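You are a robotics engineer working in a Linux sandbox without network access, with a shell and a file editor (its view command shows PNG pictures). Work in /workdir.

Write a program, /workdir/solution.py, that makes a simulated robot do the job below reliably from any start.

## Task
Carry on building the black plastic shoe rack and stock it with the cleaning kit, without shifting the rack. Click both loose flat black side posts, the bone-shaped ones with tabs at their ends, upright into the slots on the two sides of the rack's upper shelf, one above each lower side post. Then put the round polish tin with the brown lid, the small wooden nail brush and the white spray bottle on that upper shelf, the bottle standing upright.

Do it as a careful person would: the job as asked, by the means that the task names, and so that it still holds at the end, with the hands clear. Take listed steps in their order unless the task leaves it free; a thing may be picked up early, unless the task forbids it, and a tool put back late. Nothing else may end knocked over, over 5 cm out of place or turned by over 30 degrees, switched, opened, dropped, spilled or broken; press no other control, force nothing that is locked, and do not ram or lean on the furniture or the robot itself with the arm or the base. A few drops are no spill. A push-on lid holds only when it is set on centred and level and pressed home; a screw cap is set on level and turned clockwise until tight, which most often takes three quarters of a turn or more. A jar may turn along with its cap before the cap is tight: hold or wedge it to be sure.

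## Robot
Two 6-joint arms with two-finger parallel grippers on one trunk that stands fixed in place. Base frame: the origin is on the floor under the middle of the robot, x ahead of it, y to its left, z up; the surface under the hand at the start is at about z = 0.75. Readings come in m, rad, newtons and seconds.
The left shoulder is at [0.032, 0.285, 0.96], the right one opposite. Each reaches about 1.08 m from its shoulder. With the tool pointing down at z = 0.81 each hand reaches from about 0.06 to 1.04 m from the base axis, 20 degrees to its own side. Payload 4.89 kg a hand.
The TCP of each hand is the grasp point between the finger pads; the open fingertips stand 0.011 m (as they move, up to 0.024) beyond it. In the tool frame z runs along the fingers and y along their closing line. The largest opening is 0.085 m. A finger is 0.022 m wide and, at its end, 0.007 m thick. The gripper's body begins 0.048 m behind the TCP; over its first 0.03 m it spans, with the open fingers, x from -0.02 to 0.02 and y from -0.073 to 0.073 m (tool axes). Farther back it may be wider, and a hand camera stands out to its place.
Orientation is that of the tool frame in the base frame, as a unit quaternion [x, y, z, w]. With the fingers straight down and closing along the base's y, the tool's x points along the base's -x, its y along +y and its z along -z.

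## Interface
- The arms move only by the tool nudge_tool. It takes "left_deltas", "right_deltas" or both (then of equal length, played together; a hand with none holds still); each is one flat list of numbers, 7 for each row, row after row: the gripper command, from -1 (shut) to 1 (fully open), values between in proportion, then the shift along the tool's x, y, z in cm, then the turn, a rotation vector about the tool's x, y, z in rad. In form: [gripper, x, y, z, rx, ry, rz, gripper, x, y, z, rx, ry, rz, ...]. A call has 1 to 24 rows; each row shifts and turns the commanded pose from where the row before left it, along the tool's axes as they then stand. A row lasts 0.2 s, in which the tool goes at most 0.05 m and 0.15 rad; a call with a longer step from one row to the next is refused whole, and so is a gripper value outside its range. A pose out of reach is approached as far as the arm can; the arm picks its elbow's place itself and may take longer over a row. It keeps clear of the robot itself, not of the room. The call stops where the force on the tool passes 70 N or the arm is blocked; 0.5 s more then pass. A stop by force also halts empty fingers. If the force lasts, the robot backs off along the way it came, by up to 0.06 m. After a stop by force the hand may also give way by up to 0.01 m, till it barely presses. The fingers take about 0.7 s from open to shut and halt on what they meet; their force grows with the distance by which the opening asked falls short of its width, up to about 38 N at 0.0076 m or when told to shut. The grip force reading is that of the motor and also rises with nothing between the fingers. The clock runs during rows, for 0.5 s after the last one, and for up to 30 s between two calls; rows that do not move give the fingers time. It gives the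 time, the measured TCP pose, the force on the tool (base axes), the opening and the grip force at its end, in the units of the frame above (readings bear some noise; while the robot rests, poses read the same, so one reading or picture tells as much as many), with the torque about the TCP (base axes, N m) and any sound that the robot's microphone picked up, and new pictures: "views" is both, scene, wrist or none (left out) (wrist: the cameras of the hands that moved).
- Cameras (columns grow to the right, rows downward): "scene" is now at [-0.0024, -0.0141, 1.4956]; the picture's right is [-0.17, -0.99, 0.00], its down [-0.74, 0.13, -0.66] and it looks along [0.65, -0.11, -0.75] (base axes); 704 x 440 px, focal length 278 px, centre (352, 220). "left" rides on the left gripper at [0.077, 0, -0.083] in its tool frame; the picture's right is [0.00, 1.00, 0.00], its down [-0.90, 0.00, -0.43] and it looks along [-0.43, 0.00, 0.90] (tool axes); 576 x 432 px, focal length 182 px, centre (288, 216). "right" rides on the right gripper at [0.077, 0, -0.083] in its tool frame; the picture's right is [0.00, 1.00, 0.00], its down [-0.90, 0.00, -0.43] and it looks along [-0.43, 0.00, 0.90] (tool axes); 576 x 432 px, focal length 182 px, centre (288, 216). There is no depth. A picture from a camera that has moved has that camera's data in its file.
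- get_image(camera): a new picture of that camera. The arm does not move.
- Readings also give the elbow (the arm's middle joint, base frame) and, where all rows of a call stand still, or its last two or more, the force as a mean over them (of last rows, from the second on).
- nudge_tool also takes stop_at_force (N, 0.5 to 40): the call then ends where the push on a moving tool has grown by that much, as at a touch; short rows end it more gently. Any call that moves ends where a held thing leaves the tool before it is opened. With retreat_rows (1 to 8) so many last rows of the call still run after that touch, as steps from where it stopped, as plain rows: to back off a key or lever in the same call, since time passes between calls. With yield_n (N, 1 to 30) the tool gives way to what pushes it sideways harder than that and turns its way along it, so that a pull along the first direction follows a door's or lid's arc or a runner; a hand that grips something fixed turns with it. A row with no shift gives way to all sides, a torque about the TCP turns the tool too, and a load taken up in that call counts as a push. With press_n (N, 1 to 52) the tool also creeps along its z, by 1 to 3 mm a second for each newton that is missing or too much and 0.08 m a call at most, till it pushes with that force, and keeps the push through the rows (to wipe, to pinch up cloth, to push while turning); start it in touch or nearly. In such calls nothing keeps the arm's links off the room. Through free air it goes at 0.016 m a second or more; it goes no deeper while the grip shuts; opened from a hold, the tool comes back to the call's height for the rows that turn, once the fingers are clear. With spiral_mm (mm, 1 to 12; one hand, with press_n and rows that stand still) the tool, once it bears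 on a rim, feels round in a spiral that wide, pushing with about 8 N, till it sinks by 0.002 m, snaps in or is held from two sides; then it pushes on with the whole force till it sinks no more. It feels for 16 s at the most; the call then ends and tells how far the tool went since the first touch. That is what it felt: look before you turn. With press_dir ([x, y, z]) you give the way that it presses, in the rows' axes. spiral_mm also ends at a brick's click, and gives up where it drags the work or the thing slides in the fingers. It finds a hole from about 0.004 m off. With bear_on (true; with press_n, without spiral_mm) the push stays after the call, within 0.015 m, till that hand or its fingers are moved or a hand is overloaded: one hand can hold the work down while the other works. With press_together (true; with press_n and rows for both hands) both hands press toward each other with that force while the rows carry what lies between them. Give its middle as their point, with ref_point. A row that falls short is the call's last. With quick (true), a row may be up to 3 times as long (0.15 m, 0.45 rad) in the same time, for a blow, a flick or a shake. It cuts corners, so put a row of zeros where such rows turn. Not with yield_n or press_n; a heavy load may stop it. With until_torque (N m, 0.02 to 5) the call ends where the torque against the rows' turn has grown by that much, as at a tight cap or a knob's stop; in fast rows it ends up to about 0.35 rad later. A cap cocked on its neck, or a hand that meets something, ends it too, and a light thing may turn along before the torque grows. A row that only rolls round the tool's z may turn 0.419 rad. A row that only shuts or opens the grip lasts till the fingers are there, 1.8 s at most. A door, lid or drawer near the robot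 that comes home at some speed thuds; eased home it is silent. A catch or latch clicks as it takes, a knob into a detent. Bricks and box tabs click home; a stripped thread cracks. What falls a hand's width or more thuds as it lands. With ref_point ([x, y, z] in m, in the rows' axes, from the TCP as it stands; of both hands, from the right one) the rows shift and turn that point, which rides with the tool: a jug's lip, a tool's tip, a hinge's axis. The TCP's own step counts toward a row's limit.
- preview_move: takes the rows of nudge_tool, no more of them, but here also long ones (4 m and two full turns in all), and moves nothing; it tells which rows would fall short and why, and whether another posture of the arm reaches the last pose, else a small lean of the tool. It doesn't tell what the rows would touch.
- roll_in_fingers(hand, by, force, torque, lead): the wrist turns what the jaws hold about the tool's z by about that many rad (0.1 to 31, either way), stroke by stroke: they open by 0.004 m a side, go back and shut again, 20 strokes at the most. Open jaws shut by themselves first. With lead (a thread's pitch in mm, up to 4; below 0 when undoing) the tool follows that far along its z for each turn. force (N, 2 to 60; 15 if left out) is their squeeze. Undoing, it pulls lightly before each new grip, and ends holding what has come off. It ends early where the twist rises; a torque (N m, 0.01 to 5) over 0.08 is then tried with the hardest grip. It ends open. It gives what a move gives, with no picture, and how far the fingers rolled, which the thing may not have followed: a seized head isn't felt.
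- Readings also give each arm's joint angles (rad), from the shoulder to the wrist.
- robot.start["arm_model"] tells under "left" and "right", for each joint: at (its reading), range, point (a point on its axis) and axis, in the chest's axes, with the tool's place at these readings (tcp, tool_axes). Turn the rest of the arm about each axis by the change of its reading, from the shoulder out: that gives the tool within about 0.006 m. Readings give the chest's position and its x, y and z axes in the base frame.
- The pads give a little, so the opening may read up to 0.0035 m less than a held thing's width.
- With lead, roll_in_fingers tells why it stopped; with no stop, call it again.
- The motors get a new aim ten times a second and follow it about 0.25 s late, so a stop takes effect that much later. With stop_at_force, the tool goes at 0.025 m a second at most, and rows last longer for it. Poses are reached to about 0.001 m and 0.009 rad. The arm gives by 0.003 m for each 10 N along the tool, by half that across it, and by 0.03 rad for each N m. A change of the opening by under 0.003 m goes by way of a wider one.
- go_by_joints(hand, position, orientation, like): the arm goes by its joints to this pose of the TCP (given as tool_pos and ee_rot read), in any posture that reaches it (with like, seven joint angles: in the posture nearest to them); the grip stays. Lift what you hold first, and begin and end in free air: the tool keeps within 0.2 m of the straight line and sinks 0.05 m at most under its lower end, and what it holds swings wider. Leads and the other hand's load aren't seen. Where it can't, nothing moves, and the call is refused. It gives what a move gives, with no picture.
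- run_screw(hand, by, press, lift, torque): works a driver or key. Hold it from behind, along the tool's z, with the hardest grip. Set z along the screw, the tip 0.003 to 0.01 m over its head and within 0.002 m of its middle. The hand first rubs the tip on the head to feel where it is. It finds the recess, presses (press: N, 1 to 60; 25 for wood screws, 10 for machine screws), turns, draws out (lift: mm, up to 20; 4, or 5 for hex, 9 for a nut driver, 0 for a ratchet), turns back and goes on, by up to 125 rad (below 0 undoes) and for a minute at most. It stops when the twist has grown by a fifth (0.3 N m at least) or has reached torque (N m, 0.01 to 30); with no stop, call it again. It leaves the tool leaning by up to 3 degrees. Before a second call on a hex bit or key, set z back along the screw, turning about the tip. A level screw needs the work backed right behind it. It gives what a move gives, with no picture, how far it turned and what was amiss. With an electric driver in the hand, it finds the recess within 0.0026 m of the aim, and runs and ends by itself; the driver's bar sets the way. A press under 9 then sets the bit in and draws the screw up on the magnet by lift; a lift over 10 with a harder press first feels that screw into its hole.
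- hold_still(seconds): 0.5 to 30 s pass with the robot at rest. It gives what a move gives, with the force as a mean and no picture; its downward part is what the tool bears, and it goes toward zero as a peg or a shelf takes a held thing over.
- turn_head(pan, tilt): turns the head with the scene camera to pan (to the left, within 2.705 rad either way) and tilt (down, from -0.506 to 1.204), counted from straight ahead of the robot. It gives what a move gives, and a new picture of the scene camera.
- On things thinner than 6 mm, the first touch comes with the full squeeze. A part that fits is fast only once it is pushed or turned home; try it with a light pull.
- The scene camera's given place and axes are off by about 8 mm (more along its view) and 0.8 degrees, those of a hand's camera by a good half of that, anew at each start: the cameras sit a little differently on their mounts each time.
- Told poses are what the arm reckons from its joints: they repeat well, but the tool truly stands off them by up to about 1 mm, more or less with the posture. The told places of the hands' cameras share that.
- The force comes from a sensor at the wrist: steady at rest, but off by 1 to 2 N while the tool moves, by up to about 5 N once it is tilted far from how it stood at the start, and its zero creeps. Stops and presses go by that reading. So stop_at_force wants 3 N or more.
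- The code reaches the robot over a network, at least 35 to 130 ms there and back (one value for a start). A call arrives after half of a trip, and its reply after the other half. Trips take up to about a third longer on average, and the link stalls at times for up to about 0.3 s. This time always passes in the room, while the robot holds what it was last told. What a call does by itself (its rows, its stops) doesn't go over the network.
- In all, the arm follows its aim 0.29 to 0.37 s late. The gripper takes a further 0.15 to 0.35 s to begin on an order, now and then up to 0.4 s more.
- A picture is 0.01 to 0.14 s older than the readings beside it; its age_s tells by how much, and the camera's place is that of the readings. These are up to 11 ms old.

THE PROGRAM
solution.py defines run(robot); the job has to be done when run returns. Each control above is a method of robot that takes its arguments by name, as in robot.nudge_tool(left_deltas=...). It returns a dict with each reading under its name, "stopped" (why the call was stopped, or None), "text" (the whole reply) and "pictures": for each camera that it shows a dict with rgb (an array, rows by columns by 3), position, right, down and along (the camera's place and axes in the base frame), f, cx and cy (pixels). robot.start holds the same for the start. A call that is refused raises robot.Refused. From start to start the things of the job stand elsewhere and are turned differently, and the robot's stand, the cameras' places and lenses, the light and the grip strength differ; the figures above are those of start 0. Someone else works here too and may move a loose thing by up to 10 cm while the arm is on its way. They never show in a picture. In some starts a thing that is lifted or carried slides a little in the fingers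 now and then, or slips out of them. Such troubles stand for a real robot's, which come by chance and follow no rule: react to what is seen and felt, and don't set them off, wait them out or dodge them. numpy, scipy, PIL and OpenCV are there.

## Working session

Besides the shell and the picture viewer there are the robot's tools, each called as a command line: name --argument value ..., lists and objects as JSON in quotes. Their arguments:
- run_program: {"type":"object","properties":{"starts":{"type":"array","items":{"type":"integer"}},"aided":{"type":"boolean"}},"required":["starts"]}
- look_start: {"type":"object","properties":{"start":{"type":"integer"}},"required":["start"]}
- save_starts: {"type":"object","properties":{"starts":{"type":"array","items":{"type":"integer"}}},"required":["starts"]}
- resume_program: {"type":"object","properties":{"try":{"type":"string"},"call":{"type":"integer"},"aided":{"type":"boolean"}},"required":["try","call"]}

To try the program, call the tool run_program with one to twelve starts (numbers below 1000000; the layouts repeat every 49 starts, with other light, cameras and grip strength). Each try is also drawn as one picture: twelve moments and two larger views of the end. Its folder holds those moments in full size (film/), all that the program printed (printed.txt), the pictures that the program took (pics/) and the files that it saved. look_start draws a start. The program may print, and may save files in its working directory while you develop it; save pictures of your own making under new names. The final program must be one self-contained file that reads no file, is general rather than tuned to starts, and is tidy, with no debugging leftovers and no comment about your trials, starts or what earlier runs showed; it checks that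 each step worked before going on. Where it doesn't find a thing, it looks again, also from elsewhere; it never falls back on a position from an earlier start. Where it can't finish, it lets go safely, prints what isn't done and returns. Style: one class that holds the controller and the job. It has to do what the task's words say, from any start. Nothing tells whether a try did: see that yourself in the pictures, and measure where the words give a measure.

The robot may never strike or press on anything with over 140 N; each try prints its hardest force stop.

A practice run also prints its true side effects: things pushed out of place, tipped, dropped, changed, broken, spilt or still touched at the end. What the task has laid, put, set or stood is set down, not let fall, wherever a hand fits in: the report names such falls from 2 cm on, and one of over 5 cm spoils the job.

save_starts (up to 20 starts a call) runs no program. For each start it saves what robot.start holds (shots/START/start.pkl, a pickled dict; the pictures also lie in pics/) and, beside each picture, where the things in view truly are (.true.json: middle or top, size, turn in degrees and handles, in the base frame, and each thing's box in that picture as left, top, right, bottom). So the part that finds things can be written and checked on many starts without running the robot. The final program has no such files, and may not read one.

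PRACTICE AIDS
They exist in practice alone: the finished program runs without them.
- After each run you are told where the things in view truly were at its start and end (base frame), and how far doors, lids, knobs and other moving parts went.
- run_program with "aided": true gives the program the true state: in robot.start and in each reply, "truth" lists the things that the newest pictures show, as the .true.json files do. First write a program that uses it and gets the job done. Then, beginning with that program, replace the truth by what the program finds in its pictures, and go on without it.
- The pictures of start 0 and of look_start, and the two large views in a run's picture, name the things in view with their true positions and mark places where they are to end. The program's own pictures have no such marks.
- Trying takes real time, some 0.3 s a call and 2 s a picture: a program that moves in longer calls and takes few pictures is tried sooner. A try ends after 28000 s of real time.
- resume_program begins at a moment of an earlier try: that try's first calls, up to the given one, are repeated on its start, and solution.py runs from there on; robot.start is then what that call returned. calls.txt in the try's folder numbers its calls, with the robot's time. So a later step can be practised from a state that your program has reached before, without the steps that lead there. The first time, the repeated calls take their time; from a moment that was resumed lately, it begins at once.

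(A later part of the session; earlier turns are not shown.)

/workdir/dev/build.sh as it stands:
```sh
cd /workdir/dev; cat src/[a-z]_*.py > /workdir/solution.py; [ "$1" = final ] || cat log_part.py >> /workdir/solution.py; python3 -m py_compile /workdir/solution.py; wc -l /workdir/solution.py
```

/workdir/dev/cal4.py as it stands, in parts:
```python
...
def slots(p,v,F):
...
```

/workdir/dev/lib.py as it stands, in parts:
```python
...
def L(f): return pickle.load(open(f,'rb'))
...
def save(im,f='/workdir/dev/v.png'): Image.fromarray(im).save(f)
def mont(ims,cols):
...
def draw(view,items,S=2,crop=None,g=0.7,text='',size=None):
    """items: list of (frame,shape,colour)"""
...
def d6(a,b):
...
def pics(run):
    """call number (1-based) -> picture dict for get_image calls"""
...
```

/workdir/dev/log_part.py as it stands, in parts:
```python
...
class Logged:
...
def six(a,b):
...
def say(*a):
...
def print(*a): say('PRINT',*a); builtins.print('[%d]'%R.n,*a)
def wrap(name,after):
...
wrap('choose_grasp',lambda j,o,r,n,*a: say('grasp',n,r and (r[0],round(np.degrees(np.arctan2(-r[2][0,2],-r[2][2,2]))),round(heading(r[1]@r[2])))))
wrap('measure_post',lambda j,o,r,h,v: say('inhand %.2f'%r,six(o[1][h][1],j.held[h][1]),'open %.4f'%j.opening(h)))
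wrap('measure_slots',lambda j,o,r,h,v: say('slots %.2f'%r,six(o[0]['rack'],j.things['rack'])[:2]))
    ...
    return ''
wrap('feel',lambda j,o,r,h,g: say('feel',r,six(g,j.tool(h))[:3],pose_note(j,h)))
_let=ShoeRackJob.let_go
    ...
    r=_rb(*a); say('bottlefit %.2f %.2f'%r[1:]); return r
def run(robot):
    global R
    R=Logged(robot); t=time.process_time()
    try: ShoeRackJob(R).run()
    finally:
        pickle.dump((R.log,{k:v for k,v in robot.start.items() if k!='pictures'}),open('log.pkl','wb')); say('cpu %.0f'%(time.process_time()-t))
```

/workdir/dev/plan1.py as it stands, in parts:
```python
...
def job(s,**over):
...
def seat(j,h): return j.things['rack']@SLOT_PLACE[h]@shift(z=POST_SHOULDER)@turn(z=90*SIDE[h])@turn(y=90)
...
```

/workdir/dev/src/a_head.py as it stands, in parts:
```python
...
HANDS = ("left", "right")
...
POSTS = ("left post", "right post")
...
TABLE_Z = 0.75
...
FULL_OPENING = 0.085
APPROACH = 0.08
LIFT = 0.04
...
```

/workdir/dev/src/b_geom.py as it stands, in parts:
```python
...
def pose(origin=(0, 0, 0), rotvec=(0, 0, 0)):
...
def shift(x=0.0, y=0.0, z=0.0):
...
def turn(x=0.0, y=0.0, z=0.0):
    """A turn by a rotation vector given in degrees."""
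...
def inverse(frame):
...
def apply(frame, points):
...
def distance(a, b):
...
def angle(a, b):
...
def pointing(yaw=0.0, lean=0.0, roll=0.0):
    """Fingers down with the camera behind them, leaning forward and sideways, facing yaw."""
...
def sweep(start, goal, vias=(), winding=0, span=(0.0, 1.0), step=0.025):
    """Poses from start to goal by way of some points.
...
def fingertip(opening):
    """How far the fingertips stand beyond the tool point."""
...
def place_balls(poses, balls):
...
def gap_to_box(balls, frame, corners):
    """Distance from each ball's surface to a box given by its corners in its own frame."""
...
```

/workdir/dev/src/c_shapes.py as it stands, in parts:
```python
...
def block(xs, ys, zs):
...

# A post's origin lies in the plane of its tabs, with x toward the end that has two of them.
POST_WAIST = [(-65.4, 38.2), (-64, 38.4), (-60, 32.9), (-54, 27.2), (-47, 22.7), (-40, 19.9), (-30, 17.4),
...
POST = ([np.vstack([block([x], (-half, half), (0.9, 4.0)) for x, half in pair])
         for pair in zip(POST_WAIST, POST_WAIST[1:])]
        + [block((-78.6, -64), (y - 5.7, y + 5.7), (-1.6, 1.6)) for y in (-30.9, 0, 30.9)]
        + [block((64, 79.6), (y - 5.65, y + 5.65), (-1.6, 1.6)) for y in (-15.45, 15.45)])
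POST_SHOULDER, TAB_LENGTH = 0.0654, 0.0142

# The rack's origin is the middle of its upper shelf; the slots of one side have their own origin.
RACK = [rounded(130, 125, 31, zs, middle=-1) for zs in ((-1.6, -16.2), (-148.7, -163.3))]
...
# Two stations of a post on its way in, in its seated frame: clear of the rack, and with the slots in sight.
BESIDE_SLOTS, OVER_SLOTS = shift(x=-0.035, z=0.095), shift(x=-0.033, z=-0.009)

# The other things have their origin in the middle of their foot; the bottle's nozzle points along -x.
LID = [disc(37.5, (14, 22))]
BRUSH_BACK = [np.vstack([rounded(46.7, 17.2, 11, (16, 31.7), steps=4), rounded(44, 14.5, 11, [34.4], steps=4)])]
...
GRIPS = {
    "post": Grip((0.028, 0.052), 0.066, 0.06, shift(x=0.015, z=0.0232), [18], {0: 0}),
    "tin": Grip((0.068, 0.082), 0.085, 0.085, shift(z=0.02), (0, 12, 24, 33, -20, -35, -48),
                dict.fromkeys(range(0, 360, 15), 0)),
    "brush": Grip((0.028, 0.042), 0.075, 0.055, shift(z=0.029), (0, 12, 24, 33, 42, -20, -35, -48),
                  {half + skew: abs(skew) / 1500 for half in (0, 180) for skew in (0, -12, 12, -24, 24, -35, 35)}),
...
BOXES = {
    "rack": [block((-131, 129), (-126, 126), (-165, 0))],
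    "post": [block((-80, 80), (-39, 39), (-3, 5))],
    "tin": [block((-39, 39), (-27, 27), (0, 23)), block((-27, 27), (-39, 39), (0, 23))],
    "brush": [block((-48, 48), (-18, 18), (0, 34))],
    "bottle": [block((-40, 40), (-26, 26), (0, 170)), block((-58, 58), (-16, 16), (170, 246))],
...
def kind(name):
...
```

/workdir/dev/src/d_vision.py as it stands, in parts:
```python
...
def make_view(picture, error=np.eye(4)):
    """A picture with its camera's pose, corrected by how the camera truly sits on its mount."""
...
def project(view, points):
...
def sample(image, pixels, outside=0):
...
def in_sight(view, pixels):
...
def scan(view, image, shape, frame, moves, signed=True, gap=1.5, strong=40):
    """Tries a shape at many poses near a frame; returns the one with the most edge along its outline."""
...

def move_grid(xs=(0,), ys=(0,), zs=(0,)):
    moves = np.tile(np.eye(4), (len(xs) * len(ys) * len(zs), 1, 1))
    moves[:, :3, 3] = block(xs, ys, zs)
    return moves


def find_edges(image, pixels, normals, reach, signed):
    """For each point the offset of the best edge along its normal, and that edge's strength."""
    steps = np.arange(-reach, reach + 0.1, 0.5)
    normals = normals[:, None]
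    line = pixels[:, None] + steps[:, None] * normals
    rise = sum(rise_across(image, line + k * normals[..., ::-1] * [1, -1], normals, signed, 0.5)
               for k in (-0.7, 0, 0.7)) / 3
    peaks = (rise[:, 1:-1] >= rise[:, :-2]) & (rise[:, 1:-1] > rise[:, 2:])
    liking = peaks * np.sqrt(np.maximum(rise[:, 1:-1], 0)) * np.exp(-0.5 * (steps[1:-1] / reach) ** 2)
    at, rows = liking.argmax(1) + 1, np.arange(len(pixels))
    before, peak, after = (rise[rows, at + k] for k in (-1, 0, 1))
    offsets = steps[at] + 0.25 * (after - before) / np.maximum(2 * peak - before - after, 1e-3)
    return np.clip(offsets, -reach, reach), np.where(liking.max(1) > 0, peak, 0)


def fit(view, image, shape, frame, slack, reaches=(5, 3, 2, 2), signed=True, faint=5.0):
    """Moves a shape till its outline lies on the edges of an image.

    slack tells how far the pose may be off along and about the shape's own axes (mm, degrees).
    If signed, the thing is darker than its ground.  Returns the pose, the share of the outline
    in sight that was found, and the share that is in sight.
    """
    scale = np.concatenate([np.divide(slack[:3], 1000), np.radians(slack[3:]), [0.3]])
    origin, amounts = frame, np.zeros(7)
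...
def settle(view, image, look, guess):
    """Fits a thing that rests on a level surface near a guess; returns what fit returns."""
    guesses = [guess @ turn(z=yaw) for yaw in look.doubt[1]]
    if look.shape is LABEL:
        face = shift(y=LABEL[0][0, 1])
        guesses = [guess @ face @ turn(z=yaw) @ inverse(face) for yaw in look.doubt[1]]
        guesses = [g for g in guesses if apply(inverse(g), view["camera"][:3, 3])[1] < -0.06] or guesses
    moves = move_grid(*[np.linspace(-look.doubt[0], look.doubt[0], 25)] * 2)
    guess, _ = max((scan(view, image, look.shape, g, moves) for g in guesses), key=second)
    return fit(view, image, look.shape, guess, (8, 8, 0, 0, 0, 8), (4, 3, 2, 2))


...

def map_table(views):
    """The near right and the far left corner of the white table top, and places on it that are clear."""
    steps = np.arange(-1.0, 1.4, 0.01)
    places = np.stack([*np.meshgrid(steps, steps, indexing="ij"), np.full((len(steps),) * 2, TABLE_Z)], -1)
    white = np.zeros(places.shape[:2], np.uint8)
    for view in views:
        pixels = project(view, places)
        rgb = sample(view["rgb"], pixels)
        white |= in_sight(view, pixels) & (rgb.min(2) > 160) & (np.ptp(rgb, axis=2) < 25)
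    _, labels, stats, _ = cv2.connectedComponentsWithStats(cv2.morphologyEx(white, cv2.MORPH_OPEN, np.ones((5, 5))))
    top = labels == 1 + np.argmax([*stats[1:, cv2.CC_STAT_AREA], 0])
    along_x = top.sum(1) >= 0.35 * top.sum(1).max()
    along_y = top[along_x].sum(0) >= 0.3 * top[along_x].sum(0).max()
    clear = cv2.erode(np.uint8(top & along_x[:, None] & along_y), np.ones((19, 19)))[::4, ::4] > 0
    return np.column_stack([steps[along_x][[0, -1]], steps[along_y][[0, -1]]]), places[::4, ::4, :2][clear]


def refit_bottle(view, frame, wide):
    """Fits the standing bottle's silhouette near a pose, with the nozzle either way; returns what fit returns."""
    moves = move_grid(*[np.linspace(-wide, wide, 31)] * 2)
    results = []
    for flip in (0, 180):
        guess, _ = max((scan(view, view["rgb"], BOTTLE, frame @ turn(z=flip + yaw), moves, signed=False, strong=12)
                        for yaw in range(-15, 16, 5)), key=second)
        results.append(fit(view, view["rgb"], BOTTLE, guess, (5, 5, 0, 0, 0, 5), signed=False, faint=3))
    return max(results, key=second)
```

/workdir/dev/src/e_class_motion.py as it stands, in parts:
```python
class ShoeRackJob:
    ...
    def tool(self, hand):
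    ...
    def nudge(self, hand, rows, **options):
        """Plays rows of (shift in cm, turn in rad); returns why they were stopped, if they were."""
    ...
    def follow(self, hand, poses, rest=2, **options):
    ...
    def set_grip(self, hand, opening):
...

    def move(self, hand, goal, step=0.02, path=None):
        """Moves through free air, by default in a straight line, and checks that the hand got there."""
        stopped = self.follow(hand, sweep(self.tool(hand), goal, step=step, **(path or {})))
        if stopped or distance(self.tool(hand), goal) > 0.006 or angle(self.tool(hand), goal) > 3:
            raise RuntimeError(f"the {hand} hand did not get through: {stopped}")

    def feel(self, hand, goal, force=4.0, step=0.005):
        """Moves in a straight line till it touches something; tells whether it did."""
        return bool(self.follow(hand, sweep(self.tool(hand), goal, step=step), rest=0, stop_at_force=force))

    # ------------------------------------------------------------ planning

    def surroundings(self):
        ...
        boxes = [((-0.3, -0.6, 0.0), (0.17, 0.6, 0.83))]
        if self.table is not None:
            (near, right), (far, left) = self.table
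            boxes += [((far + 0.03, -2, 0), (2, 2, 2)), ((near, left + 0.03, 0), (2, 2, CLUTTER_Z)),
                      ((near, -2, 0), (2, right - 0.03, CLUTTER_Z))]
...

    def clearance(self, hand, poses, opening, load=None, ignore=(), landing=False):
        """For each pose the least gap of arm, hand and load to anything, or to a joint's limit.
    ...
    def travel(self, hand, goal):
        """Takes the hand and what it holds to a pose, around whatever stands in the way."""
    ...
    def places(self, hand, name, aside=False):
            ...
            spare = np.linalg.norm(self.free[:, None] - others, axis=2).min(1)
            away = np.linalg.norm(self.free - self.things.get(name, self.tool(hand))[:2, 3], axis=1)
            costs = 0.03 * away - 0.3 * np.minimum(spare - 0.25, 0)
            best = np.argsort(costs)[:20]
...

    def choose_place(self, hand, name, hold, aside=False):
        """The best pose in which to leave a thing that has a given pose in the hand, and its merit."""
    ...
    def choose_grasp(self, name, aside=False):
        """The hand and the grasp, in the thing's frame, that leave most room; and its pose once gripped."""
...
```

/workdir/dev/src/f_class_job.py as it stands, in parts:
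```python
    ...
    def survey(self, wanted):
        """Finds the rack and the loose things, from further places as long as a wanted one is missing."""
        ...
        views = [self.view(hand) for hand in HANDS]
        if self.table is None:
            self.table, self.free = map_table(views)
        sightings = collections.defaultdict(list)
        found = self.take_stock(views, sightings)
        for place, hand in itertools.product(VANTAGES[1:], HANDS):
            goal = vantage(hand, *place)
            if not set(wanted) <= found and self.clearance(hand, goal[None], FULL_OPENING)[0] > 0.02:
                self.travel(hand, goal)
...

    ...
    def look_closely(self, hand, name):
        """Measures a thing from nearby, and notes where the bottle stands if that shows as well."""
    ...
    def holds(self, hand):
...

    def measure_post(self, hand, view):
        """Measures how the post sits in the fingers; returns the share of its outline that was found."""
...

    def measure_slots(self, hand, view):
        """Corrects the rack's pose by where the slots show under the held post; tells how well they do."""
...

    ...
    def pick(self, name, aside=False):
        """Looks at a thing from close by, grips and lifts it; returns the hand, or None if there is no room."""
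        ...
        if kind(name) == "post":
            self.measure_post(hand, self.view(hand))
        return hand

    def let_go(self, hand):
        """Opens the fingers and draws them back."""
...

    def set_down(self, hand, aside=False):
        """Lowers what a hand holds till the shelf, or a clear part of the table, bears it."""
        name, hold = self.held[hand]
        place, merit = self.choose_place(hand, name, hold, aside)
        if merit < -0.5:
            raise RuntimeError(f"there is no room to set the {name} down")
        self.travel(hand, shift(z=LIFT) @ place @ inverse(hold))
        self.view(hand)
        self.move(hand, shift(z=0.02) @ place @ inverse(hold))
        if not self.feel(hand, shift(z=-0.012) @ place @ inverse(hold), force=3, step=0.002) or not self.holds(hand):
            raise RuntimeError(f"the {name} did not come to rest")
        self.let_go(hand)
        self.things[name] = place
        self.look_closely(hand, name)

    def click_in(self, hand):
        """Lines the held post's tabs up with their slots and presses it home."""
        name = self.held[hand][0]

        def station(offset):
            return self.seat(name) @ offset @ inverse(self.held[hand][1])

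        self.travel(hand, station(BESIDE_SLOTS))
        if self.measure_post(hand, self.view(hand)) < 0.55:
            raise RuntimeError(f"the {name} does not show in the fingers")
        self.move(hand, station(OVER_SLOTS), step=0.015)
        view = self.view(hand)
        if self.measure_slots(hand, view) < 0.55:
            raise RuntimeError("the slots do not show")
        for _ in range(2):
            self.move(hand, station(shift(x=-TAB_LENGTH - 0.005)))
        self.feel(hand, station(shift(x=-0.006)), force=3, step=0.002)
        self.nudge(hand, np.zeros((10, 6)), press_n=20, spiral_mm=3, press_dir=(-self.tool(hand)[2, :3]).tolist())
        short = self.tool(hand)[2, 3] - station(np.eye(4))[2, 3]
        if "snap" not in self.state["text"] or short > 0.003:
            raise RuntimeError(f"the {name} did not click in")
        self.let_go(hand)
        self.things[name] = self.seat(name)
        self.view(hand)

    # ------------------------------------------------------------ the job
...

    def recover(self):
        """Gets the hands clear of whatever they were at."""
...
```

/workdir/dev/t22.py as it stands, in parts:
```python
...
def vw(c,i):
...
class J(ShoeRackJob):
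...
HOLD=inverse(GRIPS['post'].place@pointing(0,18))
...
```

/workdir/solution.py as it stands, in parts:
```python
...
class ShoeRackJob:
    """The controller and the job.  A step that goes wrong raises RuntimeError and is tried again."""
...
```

```bash
cd /workdir/dev; cat > t28.py <<'E'
from plan1 import *
j=job(48); j.table[1,0]-=0.012   # wall 18 mm behind the edge
for p in POSTS: j.things[p]=j.seat(p)
B=j.things['brush']; res=[]
def finger_pts(o):
    t=fingertip(o); return np.array([(x,s*(o/2+d),z) for x in (-.011,0,.011) for s in (1,-1) for d in (0,.007) for z in np.linspace(t-.04,t,6)])
for o in (0.05,0.06,0.07):
  for roll in (0,-12,12,-24,24):
    for lean in (0,20,33,45,55,-20,-35,-48,-60):
        G=np.array([shift(dx,dy,0.029)@turn(z=h+sk)@pointing(0,lean,roll) for dx in (0,-.015,.015,-.03,.03,-.04,.04) for dy in (0,-.005,.005,-.01,.01) for h in (0,180) for sk in (0,-12,12,-24,24,-35,35)])
        K=[(dx,dy,h,sk) for dx in (0,-.015,.015,-.03,.03,-.04,.04) for dy in (0,-.005,.005,-.01,.01) for h in (0,180) for sk in (0,-12,12,-24,24,-35,35)]
        P=finger_pts(o); balls=np.column_stack([P,np.zeros(len(P))])
        pb=place_balls(G,balls); own=gap_to_box(pb,np.eye(4),block((-47,47),(-17.2,17.2),(0,34))).min(1); tab=pb[...,2].min(1)
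        g=np.min([j.clearance('left',B@G@shift(z=-b),o,ignore=['brush'],landing=True) for b in (0,0.08)],0)
        m=np.minimum(np.minimum(g,own+0.001),tab); i=m.argmax(); res.append((round(m[i]*1000,1),o,roll,lean,K[i],round(g[i]*1000,1),round(own[i]*1000,1)))
res.sort(reverse=True)
for r in res[:12]: print(r)
print()
for r in [r for r in res if r[2]==0][:8]: print(r)
E
python3 t28.py
```

```text
(np.float64(9.7), 0.07, 0, 20, (-0.04, -0.01, 0, 35), np.float64(9.7), np.float64(8.7))
(np.float64(5.0), 0.07, 12, 0, (-0.04, -0.01, 0, 35), np.float64(6.0), np.float64(8.4))
(np.float64(4.9), 0.06, 0, 20, (-0.04, -0.01, 0, 35), np.float64(11.5), np.float64(3.9))
(np.float64(3.6), 0.06, 12, 0, (-0.04, -0.01, 0, 35), np.float64(7.9), np.float64(3.7))
(np.float64(3.3), 0.07, 0, -35, (-0.04, -0.01, 180, 24), np.float64(3.3), np.float64(7.3))
(np.float64(3.3), 0.06, 0, -35, (-0.04, -0.01, 180, 24), np.float64(3.3), np.float64(2.6))
(np.float64(2.9), 0.05, 0, -35, (-0.04, -0.005, 180, 24), np.float64(3.3), np.float64(1.9))
(np.float64(2.2), 0.07, 12, 20, (-0.03, -0.005, 0, 35), np.float64(7.3), np.float64(5.0))
(np.float64(2.2), 0.07, -12, -20, (-0.04, -0.01, 180, 12), np.float64(2.3), np.float64(6.7))
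(np.float64(2.1), 0.06, 0, -20, (-0.04, -0.01, 180, 24), np.float64(2.1), np.float64(2.6))
(np.float64(2.0), 0.07, 0, -20, (-0.04, -0.01, 180, 24), np.float64(2.0), np.float64(7.3))
(np.float64(1.5), 0.07, -12, 20, (-0.03, -0.01, 0, 35), np.float64(1.5), np.float64(1.1))

(np.float64(9.7), 0.07, 0, 20, (-0.04, -0.01, 0, 35), np.float64(9.7), np.float64(8.7))
(np.float64(4.9), 0.06, 0, 20, (-0.04, -0.01, 0, 35), np.float64(11.5), np.float64(3.9))
(np.float64(3.3), 0.07, 0, -35, (-0.04, -0.01, 180, 24), np.float64(3.3), np.float64(7.3))
(np.float64(3.3), 0.06, 0, -35, (-0.04, -0.01, 180, 24), np.float64(3.3), np.float64(2.6))
(np.float64(2.9), 0.05, 0, -35, (-0.04, -0.005, 180, 24), np.float64(3.3), np.float64(1.9))
(np.float64(2.1), 0.06, 0, -20, (-0.04, -0.01, 180, 24), np.float64(2.1), np.float64(2.6))
(np.float64(2.0), 0.07, 0, -20, (-0.04, -0.01, 180, 24), np.float64(2.0), np.float64(7.3))
(np.float64(1.0), 0.05, 0, 20, (-0.04, -0.01, 0, 35), np.float64(11.5), np.float64(0.0))
```

```bash
cd /workdir; cat > dev/odd.py <<'E'
import sys,re,glob,ast
for d in sorted(glob.glob('/workdir/runs/%s_*'%sys.argv[1]),key=lambda d:(d.split('_')[0],int(re.findall(r'start(\d+)',d)[0]))):
    out=[]; first=True
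    for l in open(d+'/trace.txt'):
        l=l.strip()
        if ' close ' in l:
            v=ast.literal_eval(l[l.rindex('['):])
            if max(abs(x) for x in v[:3])>12: out.append(l)
        elif ' survey ' in l:
            if not first and '(' in l: out.append(l.split(' cal')[0])
            first=False
        elif 'PRINT' in l and 'both posts' not in l or 'thud' in l or 'None' in l and 'grasp' in l or 'DROP' in l: out.append(l.replace('; the commanded pose is now the measured one','')[:150])
        elif 'feel True' in l and '] [' in l: out.append(l)
    if out: print(d.split('/')[-1]); print('\n'.join('   '+o for o in out[:int(sys.argv[2]) if len(sys.argv)>2 else 14]))
E
python3 dev/odd.py '01[45]' 5
```

```text
014_start3
   [100 236s]    !  stopped in row 13 (right hand): the held thing left the tool heard: thud
   [100 236s] PRINT the right hand did not get through: stopped in row 13 (right hand): the held thing left the tool
   [105 244s] survey bottle(433.2 -181.5 750.0 | -22.7)
014_start13
   [4 6s] grasp left post None
014_start17
   [21 45s] feel True [8.3, 0.4, -2.6] [-14.8, 0.3, -0.2, -0.1, 0.3, -0.0]
014_start48
   [45 103s] feel True [9.5, -0.0, -1.8] [-15.7, 0.0, -0.4, 0.0, 0.1, -0.1]
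   [73 170s] grasp brush None
015_start4
   [54 121s] survey bottle(582.8 -173.8 750.0 | 142.3)
   [92 214s] survey bottle(586.8 -184.2 750.0 | -35.2)
015_start11
   [21 46s] feel True [8.2, -0.2, -3.0] [-14.7, -0.1, 0.9, 0.2, 0.0, 0.0]
   [22 64s] PRINT the left post did not click in
   [25 68s] PRINT the left post does not show in the fingers
   [28 73s] PRINT the left post does not show in the fingers
   [31 77s] PRINT the left post does not show in the fingers
015_start13
   [4 7s] grasp left post None
   [94 218s] close brush (719.9 280.9 750.0 | -0.0) [-7.3, 64.3, 0.0, 0.0, 0.0, -4.1]
015_start48
   [73 168s] grasp brush None
   [91 207s] grasp brush None
   [108 243s] grasp brush None
   [125 277s] grasp brush None
   [142 312s] grasp brush None
```

```bash
cd /workdir/dev; python3 - <<'E'
def sub(f,a,b):
    s=open('src/'+f).read(); assert s.count(a)==1,(f,a,s.count(a)); open('src/'+f,'w').write(s.replace(a,b))
def between(f,a,b,new):
    s=open('src/'+f).read(); i=s.index(a); j=s.index(b,i); open('src/'+f,'w').write(s[:i]+new+s[j:])
sub('c_shapes.py',"# The rack's origin is the middle","TABLE = [block((-350, 350), (-600, 600), [0])]\n\n# The rack's origin is the middle")
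sub('c_shapes.py',"BESIDE_SLOTS, OVER_SLOTS = shift(x=-0.035, z=0.095), shift(x=-0.033, z=-0.009)\n",
"""BESIDE_SLOTS, OVER_SLOTS = shift(x=-0.035, z=0.095), shift(x=-0.033, z=-0.009)
# Where the tabs feel for their slots, one after the other.
PROBES = np.vstack([move_grid(zs=(0, 1.6, -1.6, 3.2, -3.2)), move_grid(ys=(1.2, -1.2), zs=(0.8, -0.8))])
""")
# move_grid belongs with the shapes' helpers
between('d_vision.py',"def move_grid(","def find_edges(","")
sub('c_shapes.py',"# A post's origin lies",'''def move_grid(xs=(0,), ys=(0,), zs=(0,)):
    moves = np.tile(np.eye(4), (len(xs) * len(ys) * len(zs), 1, 1))
    moves[:, :3, 3] = block(xs, ys, zs)
    return moves


# A post's origin lies''')
between('d_vision.py',"def map_table(","def refit_bottle(",'''def find_table(view):
    """The pose of the white table top, and how much of its outline shows."""
    image, steps = 255 - view["grey"], np.arange(-280, 281, 8)
    guess, _ = scan(view, image, TABLE, shift(0.7, -0.1, TABLE_Z), move_grid(steps, steps), gap=3)
    frame, found, seen = fit(view, image, TABLE, guess, (10, 10, 0, 0, 0, 0))
    return frame, found * seen


def clear_places(views, table):
    """Places on the table with nothing but its white top around them."""
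    places = np.stack(np.meshgrid(*[np.arange(low, high, 0.01) for low, high in table.T], TABLE_Z), -1)[:, :, 0]
    white = np.zeros(places.shape[:2], np.uint8)
    for view in views:
        pixels = project(view, places)
        rgb = sample(view["rgb"], pixels)
        white |= in_sight(view, pixels) & (rgb.min(2) > 150) & (np.ptp(rgb, axis=2) < 25)
    clear = cv2.erode(white, np.ones((19, 19)), borderType=cv2.BORDER_CONSTANT, borderValue=0)
    return places[::4, ::4, :2][clear[::4, ::4] > 0]


''')
sub('e_class_motion.py',"((far + 0.03, -2, 0)","((far + 0.018, -2, 0)")
between('e_class_motion.py',"    def move(self","    def feel(",'''    def move(self, hand, goal, step=0.02, path=None):
        """Moves through free air, by default in a straight line, and checks that the hand got there."""
        stopped = self.follow(hand, sweep(self.tool(hand), goal, step=step, **(path or {})))
        if not stopped and 0.004 < distance(self.tool(hand), goal) < 0.02:
            stopped = self.feel(hand, goal)
        if hand in self.held and not self.holds(hand):
            raise RuntimeError(f"the {self.held[hand][0]} slipped out of the fingers")
        if stopped or distance(self.tool(hand), goal) > 0.006 or angle(self.tool(hand), goal) > 3:
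            raise RuntimeError(f"the {hand} hand did not get through")

''')
sub('f_class_job.py',"""        if self.table is None:
            self.table, self.free = map_table(views)
""","""        if self.table is None:
            frame, found = max(map(find_table, views), key=second)
            if found < 0.3:
                raise RuntimeError("the table does not show")
            self.table = apply(frame, TABLE[0][[0, -1]])[:, :2]
        self.free = clear_places(views, self.table)
""")
between('f_class_job.py',"    def measure_post(","    def measure_slots(",'''    def measure_post(self, hand, view, gain=0.1):
        """Measures how the post sits in the fingers; returns the share of its outline that was found.

        The former measure stands unless a new one matches the picture better by some gain.
        """
        name, hold = self.held[hand]
        before = view["tool"] @ hold
        pivot = GRIPS["post"].place @ shift(z=-0.022)
        moves = move_grid(np.arange(-15, 15.1, 0.75), [0], np.arange(-5, 5.1, 0.5))
        guesses = sorted((scan(view, view["rgb"], POST, before @ pivot @ turn(y=pitch) @ inverse(pivot), moves,
                               signed=False, strong=20) for pitch in np.arange(-12, 12.1, 1.5)), key=second)
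        frame, found, _ = max((fit(view, view["rgb"], POST, guess, (3, 2, 3, 3, 4, 3), signed=False, faint=3)
                               for guess in [before] + [guess for guess, _ in guesses[-5:]]), key=second)
        _, unmoved, _ = fit(view, view["rgb"], POST, before, (0.1,) * 6, (2,), signed=False, faint=3)
        if found > max(0.6, unmoved + gain):
            self.held[hand] = name, inverse(view["tool"]) @ frame
        return max(found, unmoved)

''')
sub('f_class_job.py',"self.measure_post(hand, self.view(hand))\n        return hand","self.measure_post(hand, self.view(hand), gain=-1)\n        return hand")
sub('d_vision.py',"reaches=(5, 3, 2, 2)","reaches=(4, 3, 2, 2)")
sub('d_vision.py',"(8, 8, 0, 0, 0, 8), (4, 3, 2, 2))","(8, 8, 0, 0, 0, 8))")
E
cat > t29.py <<'E'
from t22 import *
TIP=shift(x=0.0796)
_fit=fit
for c in C:
    j=J(); hd=c['hand']; j.held={hd:('p',HOLD)}; row=''
    for i in range(len(c['pics'])):
        old=j.held[hd][1]; v=vw(c,i); un=fit(v,v['rgb'],POST,v['tool']@old,(0.1,)*6,(2,),signed=False,faint=3)[1]
        f=j.measure_post(hd,v,*([-1] if i==0 else [])); d=d6(old@TIP,j.held[hd][1]@TIP); row+=' | %.2f %.2f x%5.1f z%5.1f'%(f,un,d[0],d[2])
    print(c['run'][4:].ljust(8),c['hand'][0],row)
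E
python3 t29.py
```

```text
start0   l  | 0.97 0.63 x -0.4 z  0.2 | 0.89 0.85 x  0.0 z  0.0 | 0.91 0.83 x  0.0 z  0.0
start0   r  | 0.93 0.93 x -0.1 z  0.2 | 0.87 0.83 x -0.0 z  0.0 | 0.88 0.87 x -0.0 z  0.0
start1   l  | 0.91 0.91 x -0.1 z -0.5 | 0.90 0.35 x -5.3 z  0.7 | 0.93 0.89 x  0.0 z  0.0
start1   r  | 0.88 0.83 x  0.5 z -0.7 | 0.88 0.88 x  0.0 z  0.0 | 0.89 0.89 x  0.0 z  0.0
start10  l  | 0.89 0.88 x  0.7 z -0.3 | 0.79 0.79 x -0.0 z  0.0 | 0.82 0.81 x -0.0 z  0.0
start10  r  | 0.94 0.88 x -0.4 z -0.0 | 0.89 0.89 x  0.0 z -0.0 | 0.90 0.90 x  0.0 z -0.0
start17  l  | 0.88 0.84 x  1.0 z  0.4 | 0.86 0.82 x  0.0 z -0.0 | 0.85 0.83 x  0.0 z -0.0
start17  r  | 0.96 0.80 x -0.4 z  0.2 | 0.87 0.86 x  0.0 z -0.0 | 0.87 0.87 x  0.0 z -0.0
start3   l  | 0.91 0.82 x -0.5 z  0.3 | 0.93 0.56 x -2.7 z  1.1 | 0.94 0.91 x  0.0 z  0.0
start3   r  | 0.89 0.74 x  1.0 z  0.3 | 0.89 0.85 x  0.0 z -0.0 | 0.88 0.83 x  0.0 z -0.0
start48  l  | 0.94 0.74 x -1.0 z -0.3 | 0.88 0.42 x -4.7 z -0.7 | 0.88 0.88 x  0.0 z  0.0
start48  r  | 0.87 0.79 x  0.1 z  0.4 | 0.96 0.30 x -9.0 z  3.9 | 0.97 0.93 x -0.0 z  0.0
start11  l  | 0.97 0.95 x  0.1 z  0.2 | 0.94 0.46 x -4.6 z  0.5 | 0.92 0.91 x -0.0 z  0.0
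start12  l  | 0.88 0.64 x -1.3 z -1.6 | 0.85 0.79 x  0.0 z  0.0 | 0.87 0.81 x  0.0 z  0.0
start12  r  | 0.94 0.88 x  0.4 z  0.4 | 0.82 0.78 x  0.0 z  0.0 | 0.86 0.82 x  0.0 z  0.0
start13  l  | 0.88 0.82 x  0.0 z -0.4 | 0.82 0.80 x -0.0 z  0.0 | 0.80 0.77 x -0.0 z  0.0
start13  r  | 0.92 0.61 x  0.5 z -0.1 | 0.88 0.85 x -0.0 z  0.0 | 0.90 0.85 x -0.0 z  0.0
start14  l  | 0.97 0.67 x -0.6 z -1.0 | 0.91 0.88 x  0.0 z -0.0 | 0.91 0.90 x  0.0 z -0.0
start14  r  | 0.87 0.83 x  0.1 z -1.1 | 0.85 0.85 x  0.0 z  0.0 | 0.85 0.83 x  0.0 z  0.0
start2   l  | 0.90 0.90 x  0.8 z -1.1 | 0.80 0.80 x  0.0 z  0.0 | 0.84 0.81 x  0.0 z  0.0
start2   r  | 0.89 0.82 x  0.4 z -0.4 | 0.86 0.85 x  0.0 z  0.0 | 0.87 0.85 x  0.0 z  0.0
start4   l  | 0.89 0.55 x  1.7 z  0.7 | 0.93 0.45 x -4.3 z  0.4 | 0.91 0.88 x -0.0 z  0.0
start4   r  | 0.94 0.63 x -1.2 z -0.4 | 0.96 0.94 x  0.0 z  0.0 | 0.97 0.96 x  0.0 z  0.0
start48  l  | 0.96 0.77 x -0.8 z -0.4 | 0.89 0.87 x  0.0 z  0.0 | 0.90 0.81 x  0.0 z  0.0
start48  r  | 0.92 0.48 x -3.7 z  1.2 | 0.95 0.40 x -4.6 z  2.0 | 0.97 0.97 x  0.0 z  0.0
start5   l  | 0.94 0.85 x  0.4 z -0.9 | 0.86 0.82 x  0.0 z  0.0 | 0.88 0.85 x  0.0 z  0.0
start5   r  | 0.88 0.88 x  0.5 z -0.4 | 0.89 0.86 x  0.0 z  0.0 | 0.90 0.85 x  0.0 z  0.0
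start6   l  | 0.95 0.80 x  0.1 z  0.1 | 0.95 0.91 x -0.0 z  0.0 | 0.92 0.90 x -0.0 z  0.0
start6   r  | 0.89 0.68 x -0.4 z -1.0 | 0.86 0.86 x  0.0 z -0.0 | 0.87 0.84 x  0.0 z -0.0
start7   l  | 0.97 0.64 x -0.5 z  0.2 | 0.94 0.94 x  0.0 z  0.0 | 0.91 0.90 x  0.0 z  0.0
start7   r  | 0.86 0.85 x -0.4 z  0.3 | 0.84 0.80 x  0.0 z  0.0 | 0.85 0.79 x  0.0 z  0.0
start8   l  | 0.96 0.95 x  0.0 z -0.4 | 0.94 0.58 x -3.8 z  1.3 | 0.89 0.89 x  0.0 z  0.0
start8   r  | 0.92 0.74 x -0.1 z -0.8 | 0.90 0.90 x  0.0 z  0.0 | 0.91 0.91 x  0.0 z  0.0
start9   l  | 0.93 0.85 x  0.8 z -0.5 | 0.85 0.85 x  0.0 z  0.0 | 0.86 0.86 x  0.0 z  0.0
start9   r  | 0.87 0.82 x -0.2 z -0.0 | 0.84 0.73 x  0.4 z  0.1 | 0.85 0.85 x  0.0 z -0.0
```

```bash
cd /workdir/dev; cat > ed.py <<'E'
def sub(f,a,b):
    s=open('/workdir/dev/src/'+f).read(); assert s.count(a)==1,(f,a,s.count(a)); open('/workdir/dev/src/'+f,'w').write(s.replace(a,b))
def between(f,a,b,new):
    s=open('/workdir/dev/src/'+f).read(); i=s.index(a); j=s.index(b,i); open('/workdir/dev/src/'+f,'w').write(s[:i]+new+s[j:])
E
python3 - <<'E'
from ed import *
sub('f_class_job.py',"gain=0.1)","gain=0.2)")
between('f_class_job.py',"    def set_down(","    def recover(",'''    def set_down(self, hand, aside=False):
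        """Lowers what a hand holds till the shelf, or a clear part of the table, bears it."""
        name, hold = self.held[hand]
        place, merit = self.choose_place(hand, name, hold, aside)
        if merit < -0.5:
            raise RuntimeError(f"there is no room to set the {name} down")
        goal = place @ inverse(hold)
        self.travel(hand, shift(z=LIFT) @ goal)
        for _ in range(3):
            touched = self.feel(hand, shift(z=-0.012) @ goal, force=3, step=0.002)
            if not touched or not self.holds(hand):
                raise RuntimeError(f"the {name} did not come to rest")
            if self.tool(hand)[2, 3] < goal[2, 3] + 0.004:
                break
        self.let_go(hand)
        self.things[name] = place
        self.look_closely(hand, name)

    def station(self, hand, offset):
        """The pose of a hand in which its post is off its seat by some offset."""
        name, hold = self.held[hand]
        return self.seat(name) @ offset @ inverse(hold)

    def above_seat(self, hand):
        return self.tool(hand)[2, 3] - self.station(hand, np.eye(4))[2, 3]

    def start_tabs(self, hand):
        """Lines the held post's tabs up with their slots and lowers them in; tells whether they entered."""
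        name = self.held[hand][0]
        for offset, go in ((BESIDE_SLOTS, self.travel), (OVER_SLOTS, self.move)):
            if self.choose_place(hand, name, self.held[hand][1])[1] < -0.5:
                return False
            go(hand, self.station(hand, offset))
            view = self.view(hand)
            if self.measure_post(hand, view) < 0.6:
                return False
        if self.measure_slots(hand, view) < 0.55:
            return False
        for probe in PROBES:
            for height in (0.007, 0.004):
                self.move(hand, self.station(hand, probe @ shift(x=-TAB_LENGTH - height)))
            self.feel(hand, self.station(hand, probe @ shift(x=-0.006)), force=3, step=0.001)
            if self.above_seat(hand) < 0.009:
                return self.holds(hand)
        return False

    def click_in(self, hand):
        """Presses the held post home in its slots.  One that won't go in is laid down for a new grip."""
        name = self.held[hand][0]
        if not self.start_tabs(hand):
            self.recover()
            if hand in self.held:
                self.set_down(hand, aside=True)
            raise RuntimeError(f"the tabs of the {name} did not enter their slots")
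        for force in (20, 30):
            self.nudge(hand, np.zeros((10, 6)), press_n=force, spiral_mm=2, press_dir=(-self.tool(hand)[2, :3]).tolist())
            if "snap" in self.state["text"]:
                break
            self.measure_post(hand, self.view(hand))
        if self.above_seat(hand) > 0.0025:
            raise RuntimeError(f"the {name} did not click in")
        self.let_go(hand)
        self.things[name] = self.seat(name)
        view = self.view(hand)
        if fit(view, view["rgb"], POST, self.seat(name), (1, 1, 1, 1, 1, 1), signed=False, faint=3)[1] < 0.5:
            raise RuntimeError(f"the {name} does not stand in its slots")

    def drag(self, name):
        """Draws a low thing toward a clear place with shut fingers on its top, so that it can be gripped."""
        way = self.places(None, name, aside=True)[0][0, :3, 3] - self.things[name][:3, 3]
        way = pose(0.07 * way * [1, 1, 0] / np.linalg.norm(way))
        height = BOXES[kind(name)][0][-1, 2]
        presses = np.array([shift(z=height) @ pointing(yaw, lean) @ shift(z=-fingertip(0))
                            for yaw in range(0, 360, 15) for lean in (10, 20, 30)])
        tools = pose(self.things[name][:3, 3]) @ presses
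        rooms = np.array([np.min([self.clearance(hand, poses, opening, ignore=[name], landing=True) for poses, opening in
                                  ((tools, 0), (way @ tools, 0), (tools @ shift(z=-APPROACH), FULL_OPENING))], 0)
                          for hand in HANDS])
        side, best = np.unravel_index(rooms.argmax(), rooms.shape)
        if rooms.max() < 0.005:
            raise RuntimeError(f"there is no room to reach the {name}")
        hand = HANDS[side]
        self.travel(hand, tools[best] @ shift(z=-APPROACH))
        self.look_closely(hand, name)
        if distance(self.things[name], tools[best] @ inverse(presses[best])) < 0.02:
            goal = pose(self.things[name][:3, 3]) @ presses[best]
            self.set_grip(hand, 0)
            self.move(hand, shift(z=0.02) @ goal)
            if self.feel(hand, shift(z=-0.01) @ goal, force=3, step=0.002):
                self.feel(hand, way @ shift(z=-0.001) @ self.tool(hand), force=12)
            self.move(hand, self.tool(hand) @ shift(z=-APPROACH))
            self.set_grip(hand, FULL_OPENING)

    # ------------------------------------------------------------ the job

    def make_room(self, name):
        """Sets aside what keeps the hands from a thing, or else draws the thing into the open."""
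        for other in self.things.keys() - {name, "rack", *self.done}:
            frame = self.things.pop(other)
            helps = self.choose_grasp(name)
            self.things[other] = frame
            hand = helps and self.pick(other, aside=True)
            if hand:
                return self.set_down(hand, aside=True)
        if name == "bottle":
            raise RuntimeError("there is no room to grip the bottle")
        return self.drag(name)

    def do(self, name):
        """Brings one thing to its place, from wherever it is."""
        if not self.held:
            self.survey(["rack", name] + ["bottle"] * ("bottle" not in self.done))
            if not self.pick(name):
                return self.make_room(name)
        hand = next(iter(self.held))
        if self.held[hand][0] != name:
            return self.set_down(hand, aside=True)
        if kind(name) == "post":
            self.click_in(hand)
        else:
            self.set_down(hand)
        self.done.append(name)

''')
sub('e_class_motion.py',"""            away = np.linalg.norm(self.free - self.things.get(name, self.tool(hand))[:2, 3], axis=1)
""","""            away = np.linalg.norm(self.free - (self.things[name] if name in self.things else self.tool(hand))[:2, 3], axis=1)
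""")
s=open('log_part.py').read()
s=s.replace("wrap('measure_post',lambda j,o,r,h,v:","wrap('measure_post',lambda j,o,r,h,v,*a:").replace("wrap('feel',lambda j,o,r,h,g:","wrap('feel',lambda j,o,r,h,g,*a:")
s=s.replace("def run(robot):","""_fit=fit
def fit(*a,**k):
    r=_fit(*a,**k)
    if a[4]==(1,1,1,1,1,1): say('standing %.2f %.2f'%r[1:],six(a[3],r[0]))
    return r
def run(robot):""")
open('log_part.py','w').write(s)
E
sh build.sh
```

```text
1137 /workdir/solution.py
```

run_program --starts '[48,11]'

```text
start 48: the program ran to its end; ended at 346 s after 139 calls; force stops 0; side effects: nail brush tipped; picture: runs/016_start48/film.png
truly, at the start (base frame, m): middle rack shelf middle [0.792, -0.127, 0.906], turned -88.0 degrees; brown shoe polish tin middle [0.62, 0.32, 0.76], turned -90.0 degrees; middle rack shelf top [0.792, -0.127, 0.915], turned -88.0 degrees; nail brush middle [0.971, 0.282, 0.767], turned -80.0 degrees; shoe cleaner spray bottle middle [0.523, -0.202, 0.872], turned 2.0 degrees; spray trigger middle [0.497, -0.203, 0.948], turned to -0.0 degrees (shut 0.0, open 20.0)
truly, at the end (base frame, m): middle rack shelf middle [0.792, -0.127, 0.906], turned -88.0 degrees; brown shoe polish tin middle [0.718, -0.172, 0.925], turned -148.0 degrees; middle rack shelf top [0.792, -0.127, 0.915], turned -88.0 degrees; nail brush middle [0.958, 0.143, 0.767], turned 3.0 degrees; shoe cleaner spray bottle middle [0.523, -0.202, 0.872], turned 2.0 degrees; spray trigger middle [0.497, -0.203, 0.948], turned to -0.0 degrees (shut 0.0, open 20.0); loose side post middle [0.741, -0.25, 0.98], turned -88.0 degrees; brown polish lid middle [0.718, -0.172, 0.934], turned -148.0 degrees
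truly, parts that move: spray trigger turns from 0 (shut) to 20 (open) degrees: -0 at the start, -0 to -0 on the way, -0 at the end
[108] the brush slipped out of the fingers
[115] the brush is not where it was
[122] the brush is not where it was
[129] the brush is not where it was
[136] the brush is not where it was
[139] not done: brush, bottle

start 11: the program ran to its end; ended at 268 s after 105 calls; force stops 0; side effects: none; picture: runs/016_start11/film.png
truly, at the start (base frame, m): middle rack shelf middle [0.792, -0.077, 0.906], turned -88.0 degrees; brown shoe polish tin middle [0.62, 0.37, 0.76], turned -90.0 degrees; middle rack shelf top [0.792, -0.077, 0.915], turned -88.0 degrees; nail brush middle [0.846, 0.253, 0.767], turned -75.0 degrees; shoe cleaner spray bottle middle [0.518, 0.018, 0.872], turned -130.0 degrees; spray trigger middle [0.535, 0.039, 0.948], turned to -0.0 degrees (shut 0.0, open 20.0); lower side post middle [0.741, -0.2, 0.832], turned -88.0 degrees
truly, at the end (base frame, m): middle rack shelf middle [0.792, -0.077, 0.906], turned -88.0 degrees; brown shoe polish tin middle [0.718, -0.122, 0.925], turned 167.0 degrees; middle rack shelf top [0.792, -0.077, 0.915], turned -88.0 degrees; nail brush middle [0.781, -0.032, 0.932], turned -58.0 degrees; shoe cleaner spray bottle middle [0.857, -0.114, 1.037], turned -148.0 degrees; loose side post middle [0.742, -0.2, 0.98], turned -88.0 degrees; brown polish lid middle [0.718, -0.122, 0.934], turned 167.0 degrees
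truly, parts that move: spray trigger turns from 0 (shut) to 20 (open) degrees: -0 at the start, -0 to -0 on the way, -0 at the end
[105] both posts are clicked in and the kit is on the shelf
```

```bash
cd /workdir; sed -e 's/stopped in row.*was asked.*/touch/' runs/016_start48/trace.txt | grep -E -A32 "grasp brush None" | head -48 | cut -c1-150; grep standing runs/016*/trace.txt; cd dev; python3 - <<'E'
from lib import *
log,P=pics('/workdir/runs/016_start48')
ns=[n for n in P if 72<n<120 and P[n]['hand']=='left' and P[n]['position'][0]>0.5]; print(ns)
save(mont([draw(make_view(P[n]),[],S=1,text=str(n)) for n in ns],3))
E
```

```text
[77 186s] grasp brush None
[77 186s] grasp brush None
[79 195s] close brush (972.0 282.6 750.0 | 100.5) [1.3, 1.4, 0.0, 0.0, 0.0, -0.6]
[82 202s]    !  touch
[82 202s] feel True [-4.5, 0.2, -12.5] 
[83 206s] feel False [-0.1, 0.4, 0.3] 
[88 214s] survey cal [0.99, 0.88]
[88 214s] grasp brush None
[88 214s] grasp brush None
[90 223s] close brush (971.6 282.8 750.0 | 100.8) [2.4, 1.2, 0.0, 0.0, 0.0, 0.4]
[93 231s] feel False [-0.5, 0.4, -0.4] 
[98 240s] survey brush(928.0 330.9 750.0 | 101.5) cal [0.99, 0.89]
[98 240s] grasp brush ('left', -20, 0)
[101 252s] close brush (927.8 330.8 750.0 | 101.1) [-0.1, 0.3, 0.0, 0.0, 0.0, -0.4]
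[104 259s] feel False [0.1, -0.5, 0.3] 
[108 273s]    !  stopped in row 14 (left hand): the held thing left the tool; the commanded pose is now the measured one heard: thud
[108 273s] PRINT the brush slipped out of the fingers
[113 280s] survey brush(949.1 150.6 750.0 | 0.8) cal [0.99, 0.89]
[113 280s] grasp brush ('left', 12, 0)
[115 289s] PRINT the brush is not where it was
[120 296s] survey cal [0.99, 0.89]
[120 296s] grasp brush ('left', 12, 0)
[122 305s] PRINT the brush is not where it was
[127 312s] survey cal [0.99, 0.89]
[127 312s] grasp brush ('left', 12, 0)
[129 322s] PRINT the brush is not where it was
[134 329s] survey cal [0.99, 0.89]
[134 329s] grasp brush ('left', 12, 0)
[136 339s] PRINT the brush is not where it was
[139 346s] PRINT not done: brush, bottle
[139 346s] cpu 67
runs/016_start11/trace.txt:[26 58s] standing 0.71 1.00 [0.4, 0.7, 0.2, -0.0, -0.6, 0.1]
runs/016_start11/trace.txt:[51 117s] standing 0.79 1.00 [0.5, 0.8, -0.1, -0.5, -0.6, 0.1]
runs/016_start48/trace.txt:[31 68s] standing 0.76 1.00 [0.1, 0.1, 0.2, 0.5, 0.0, -0.2]
runs/016_start48/trace.txt:[56 128s] standing 0.84 1.00 [0.2, 0.0, 1.4, -0.5, -0.9, 0.0]
[74, 79, 90, 101, 115]
```

View /workdir/dev/v.png

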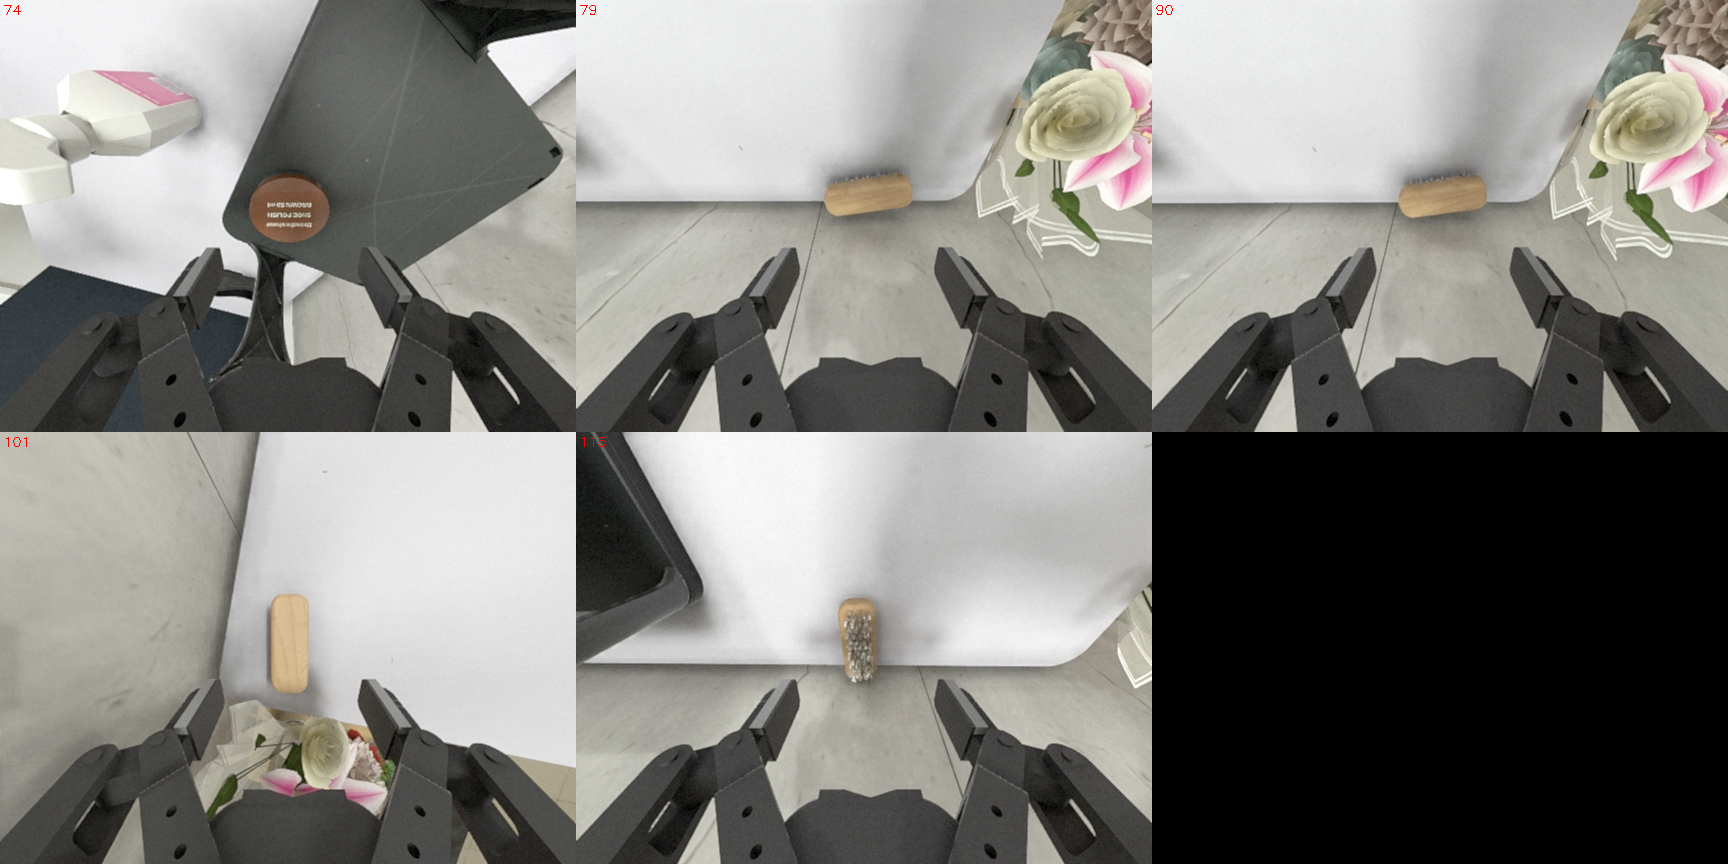

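```bash
cd /workdir/dev; cat > exp.sh <<'E'
# usage: exp.sh file  -> solution.py = sources + logger + experiment
cd /workdir/dev; cat src/[a-z]_*.py log_part.py $1 > /workdir/solution.py; python3 -m py_compile /workdir/solution.py
E
cat > x1.py <<'E'
def run(robot):
    global R
    R=Logged(robot); j=ShoeRackJob(R); h='left'; j.grip[h]=-1
    print(j.tool(h)[:3,3], j.state[h+'_contact_force'])
    T=j.tool(h); goal=shift(x=-0.07)@T
    j.follow(h,sweep(T,goal,step=0.005),rest=0,press_n=3,press_dir=(-T[2,:3]).tolist())
    print(j.tool(h)[:3,3], j.state[h+'_contact_force'], j.state['stopped'])
    j.move(h,j.tool(h)@shift(z=-0.08)); j.view(h)
E
sh exp.sh x1.py; python3 - <<'E'
from lib import *
log,st=L('/workdir/runs/016_start48/log.pkl')
for i in range(79,84):
    k,kw,r=log[i]; print(i+1,r['left_tool_pos'],r['left_contact_force'])
E
```

```text
80 [0.938, 0.2809, 0.8824] [-0.1, -0.4, -1.2]
81 [0.9635, 0.2831, 0.8266] [-0.5, -0.6, -0.8]
82 [0.9637, 0.2828, 0.8101] [-0.3, -0.5, 0.2]
83 [0.894, 0.2864, 0.8089] [-0.3, -0.1, -1.3]
84 [0.8666, 0.2866, 0.8835] [-0.4, -0.3, -1.3]
```

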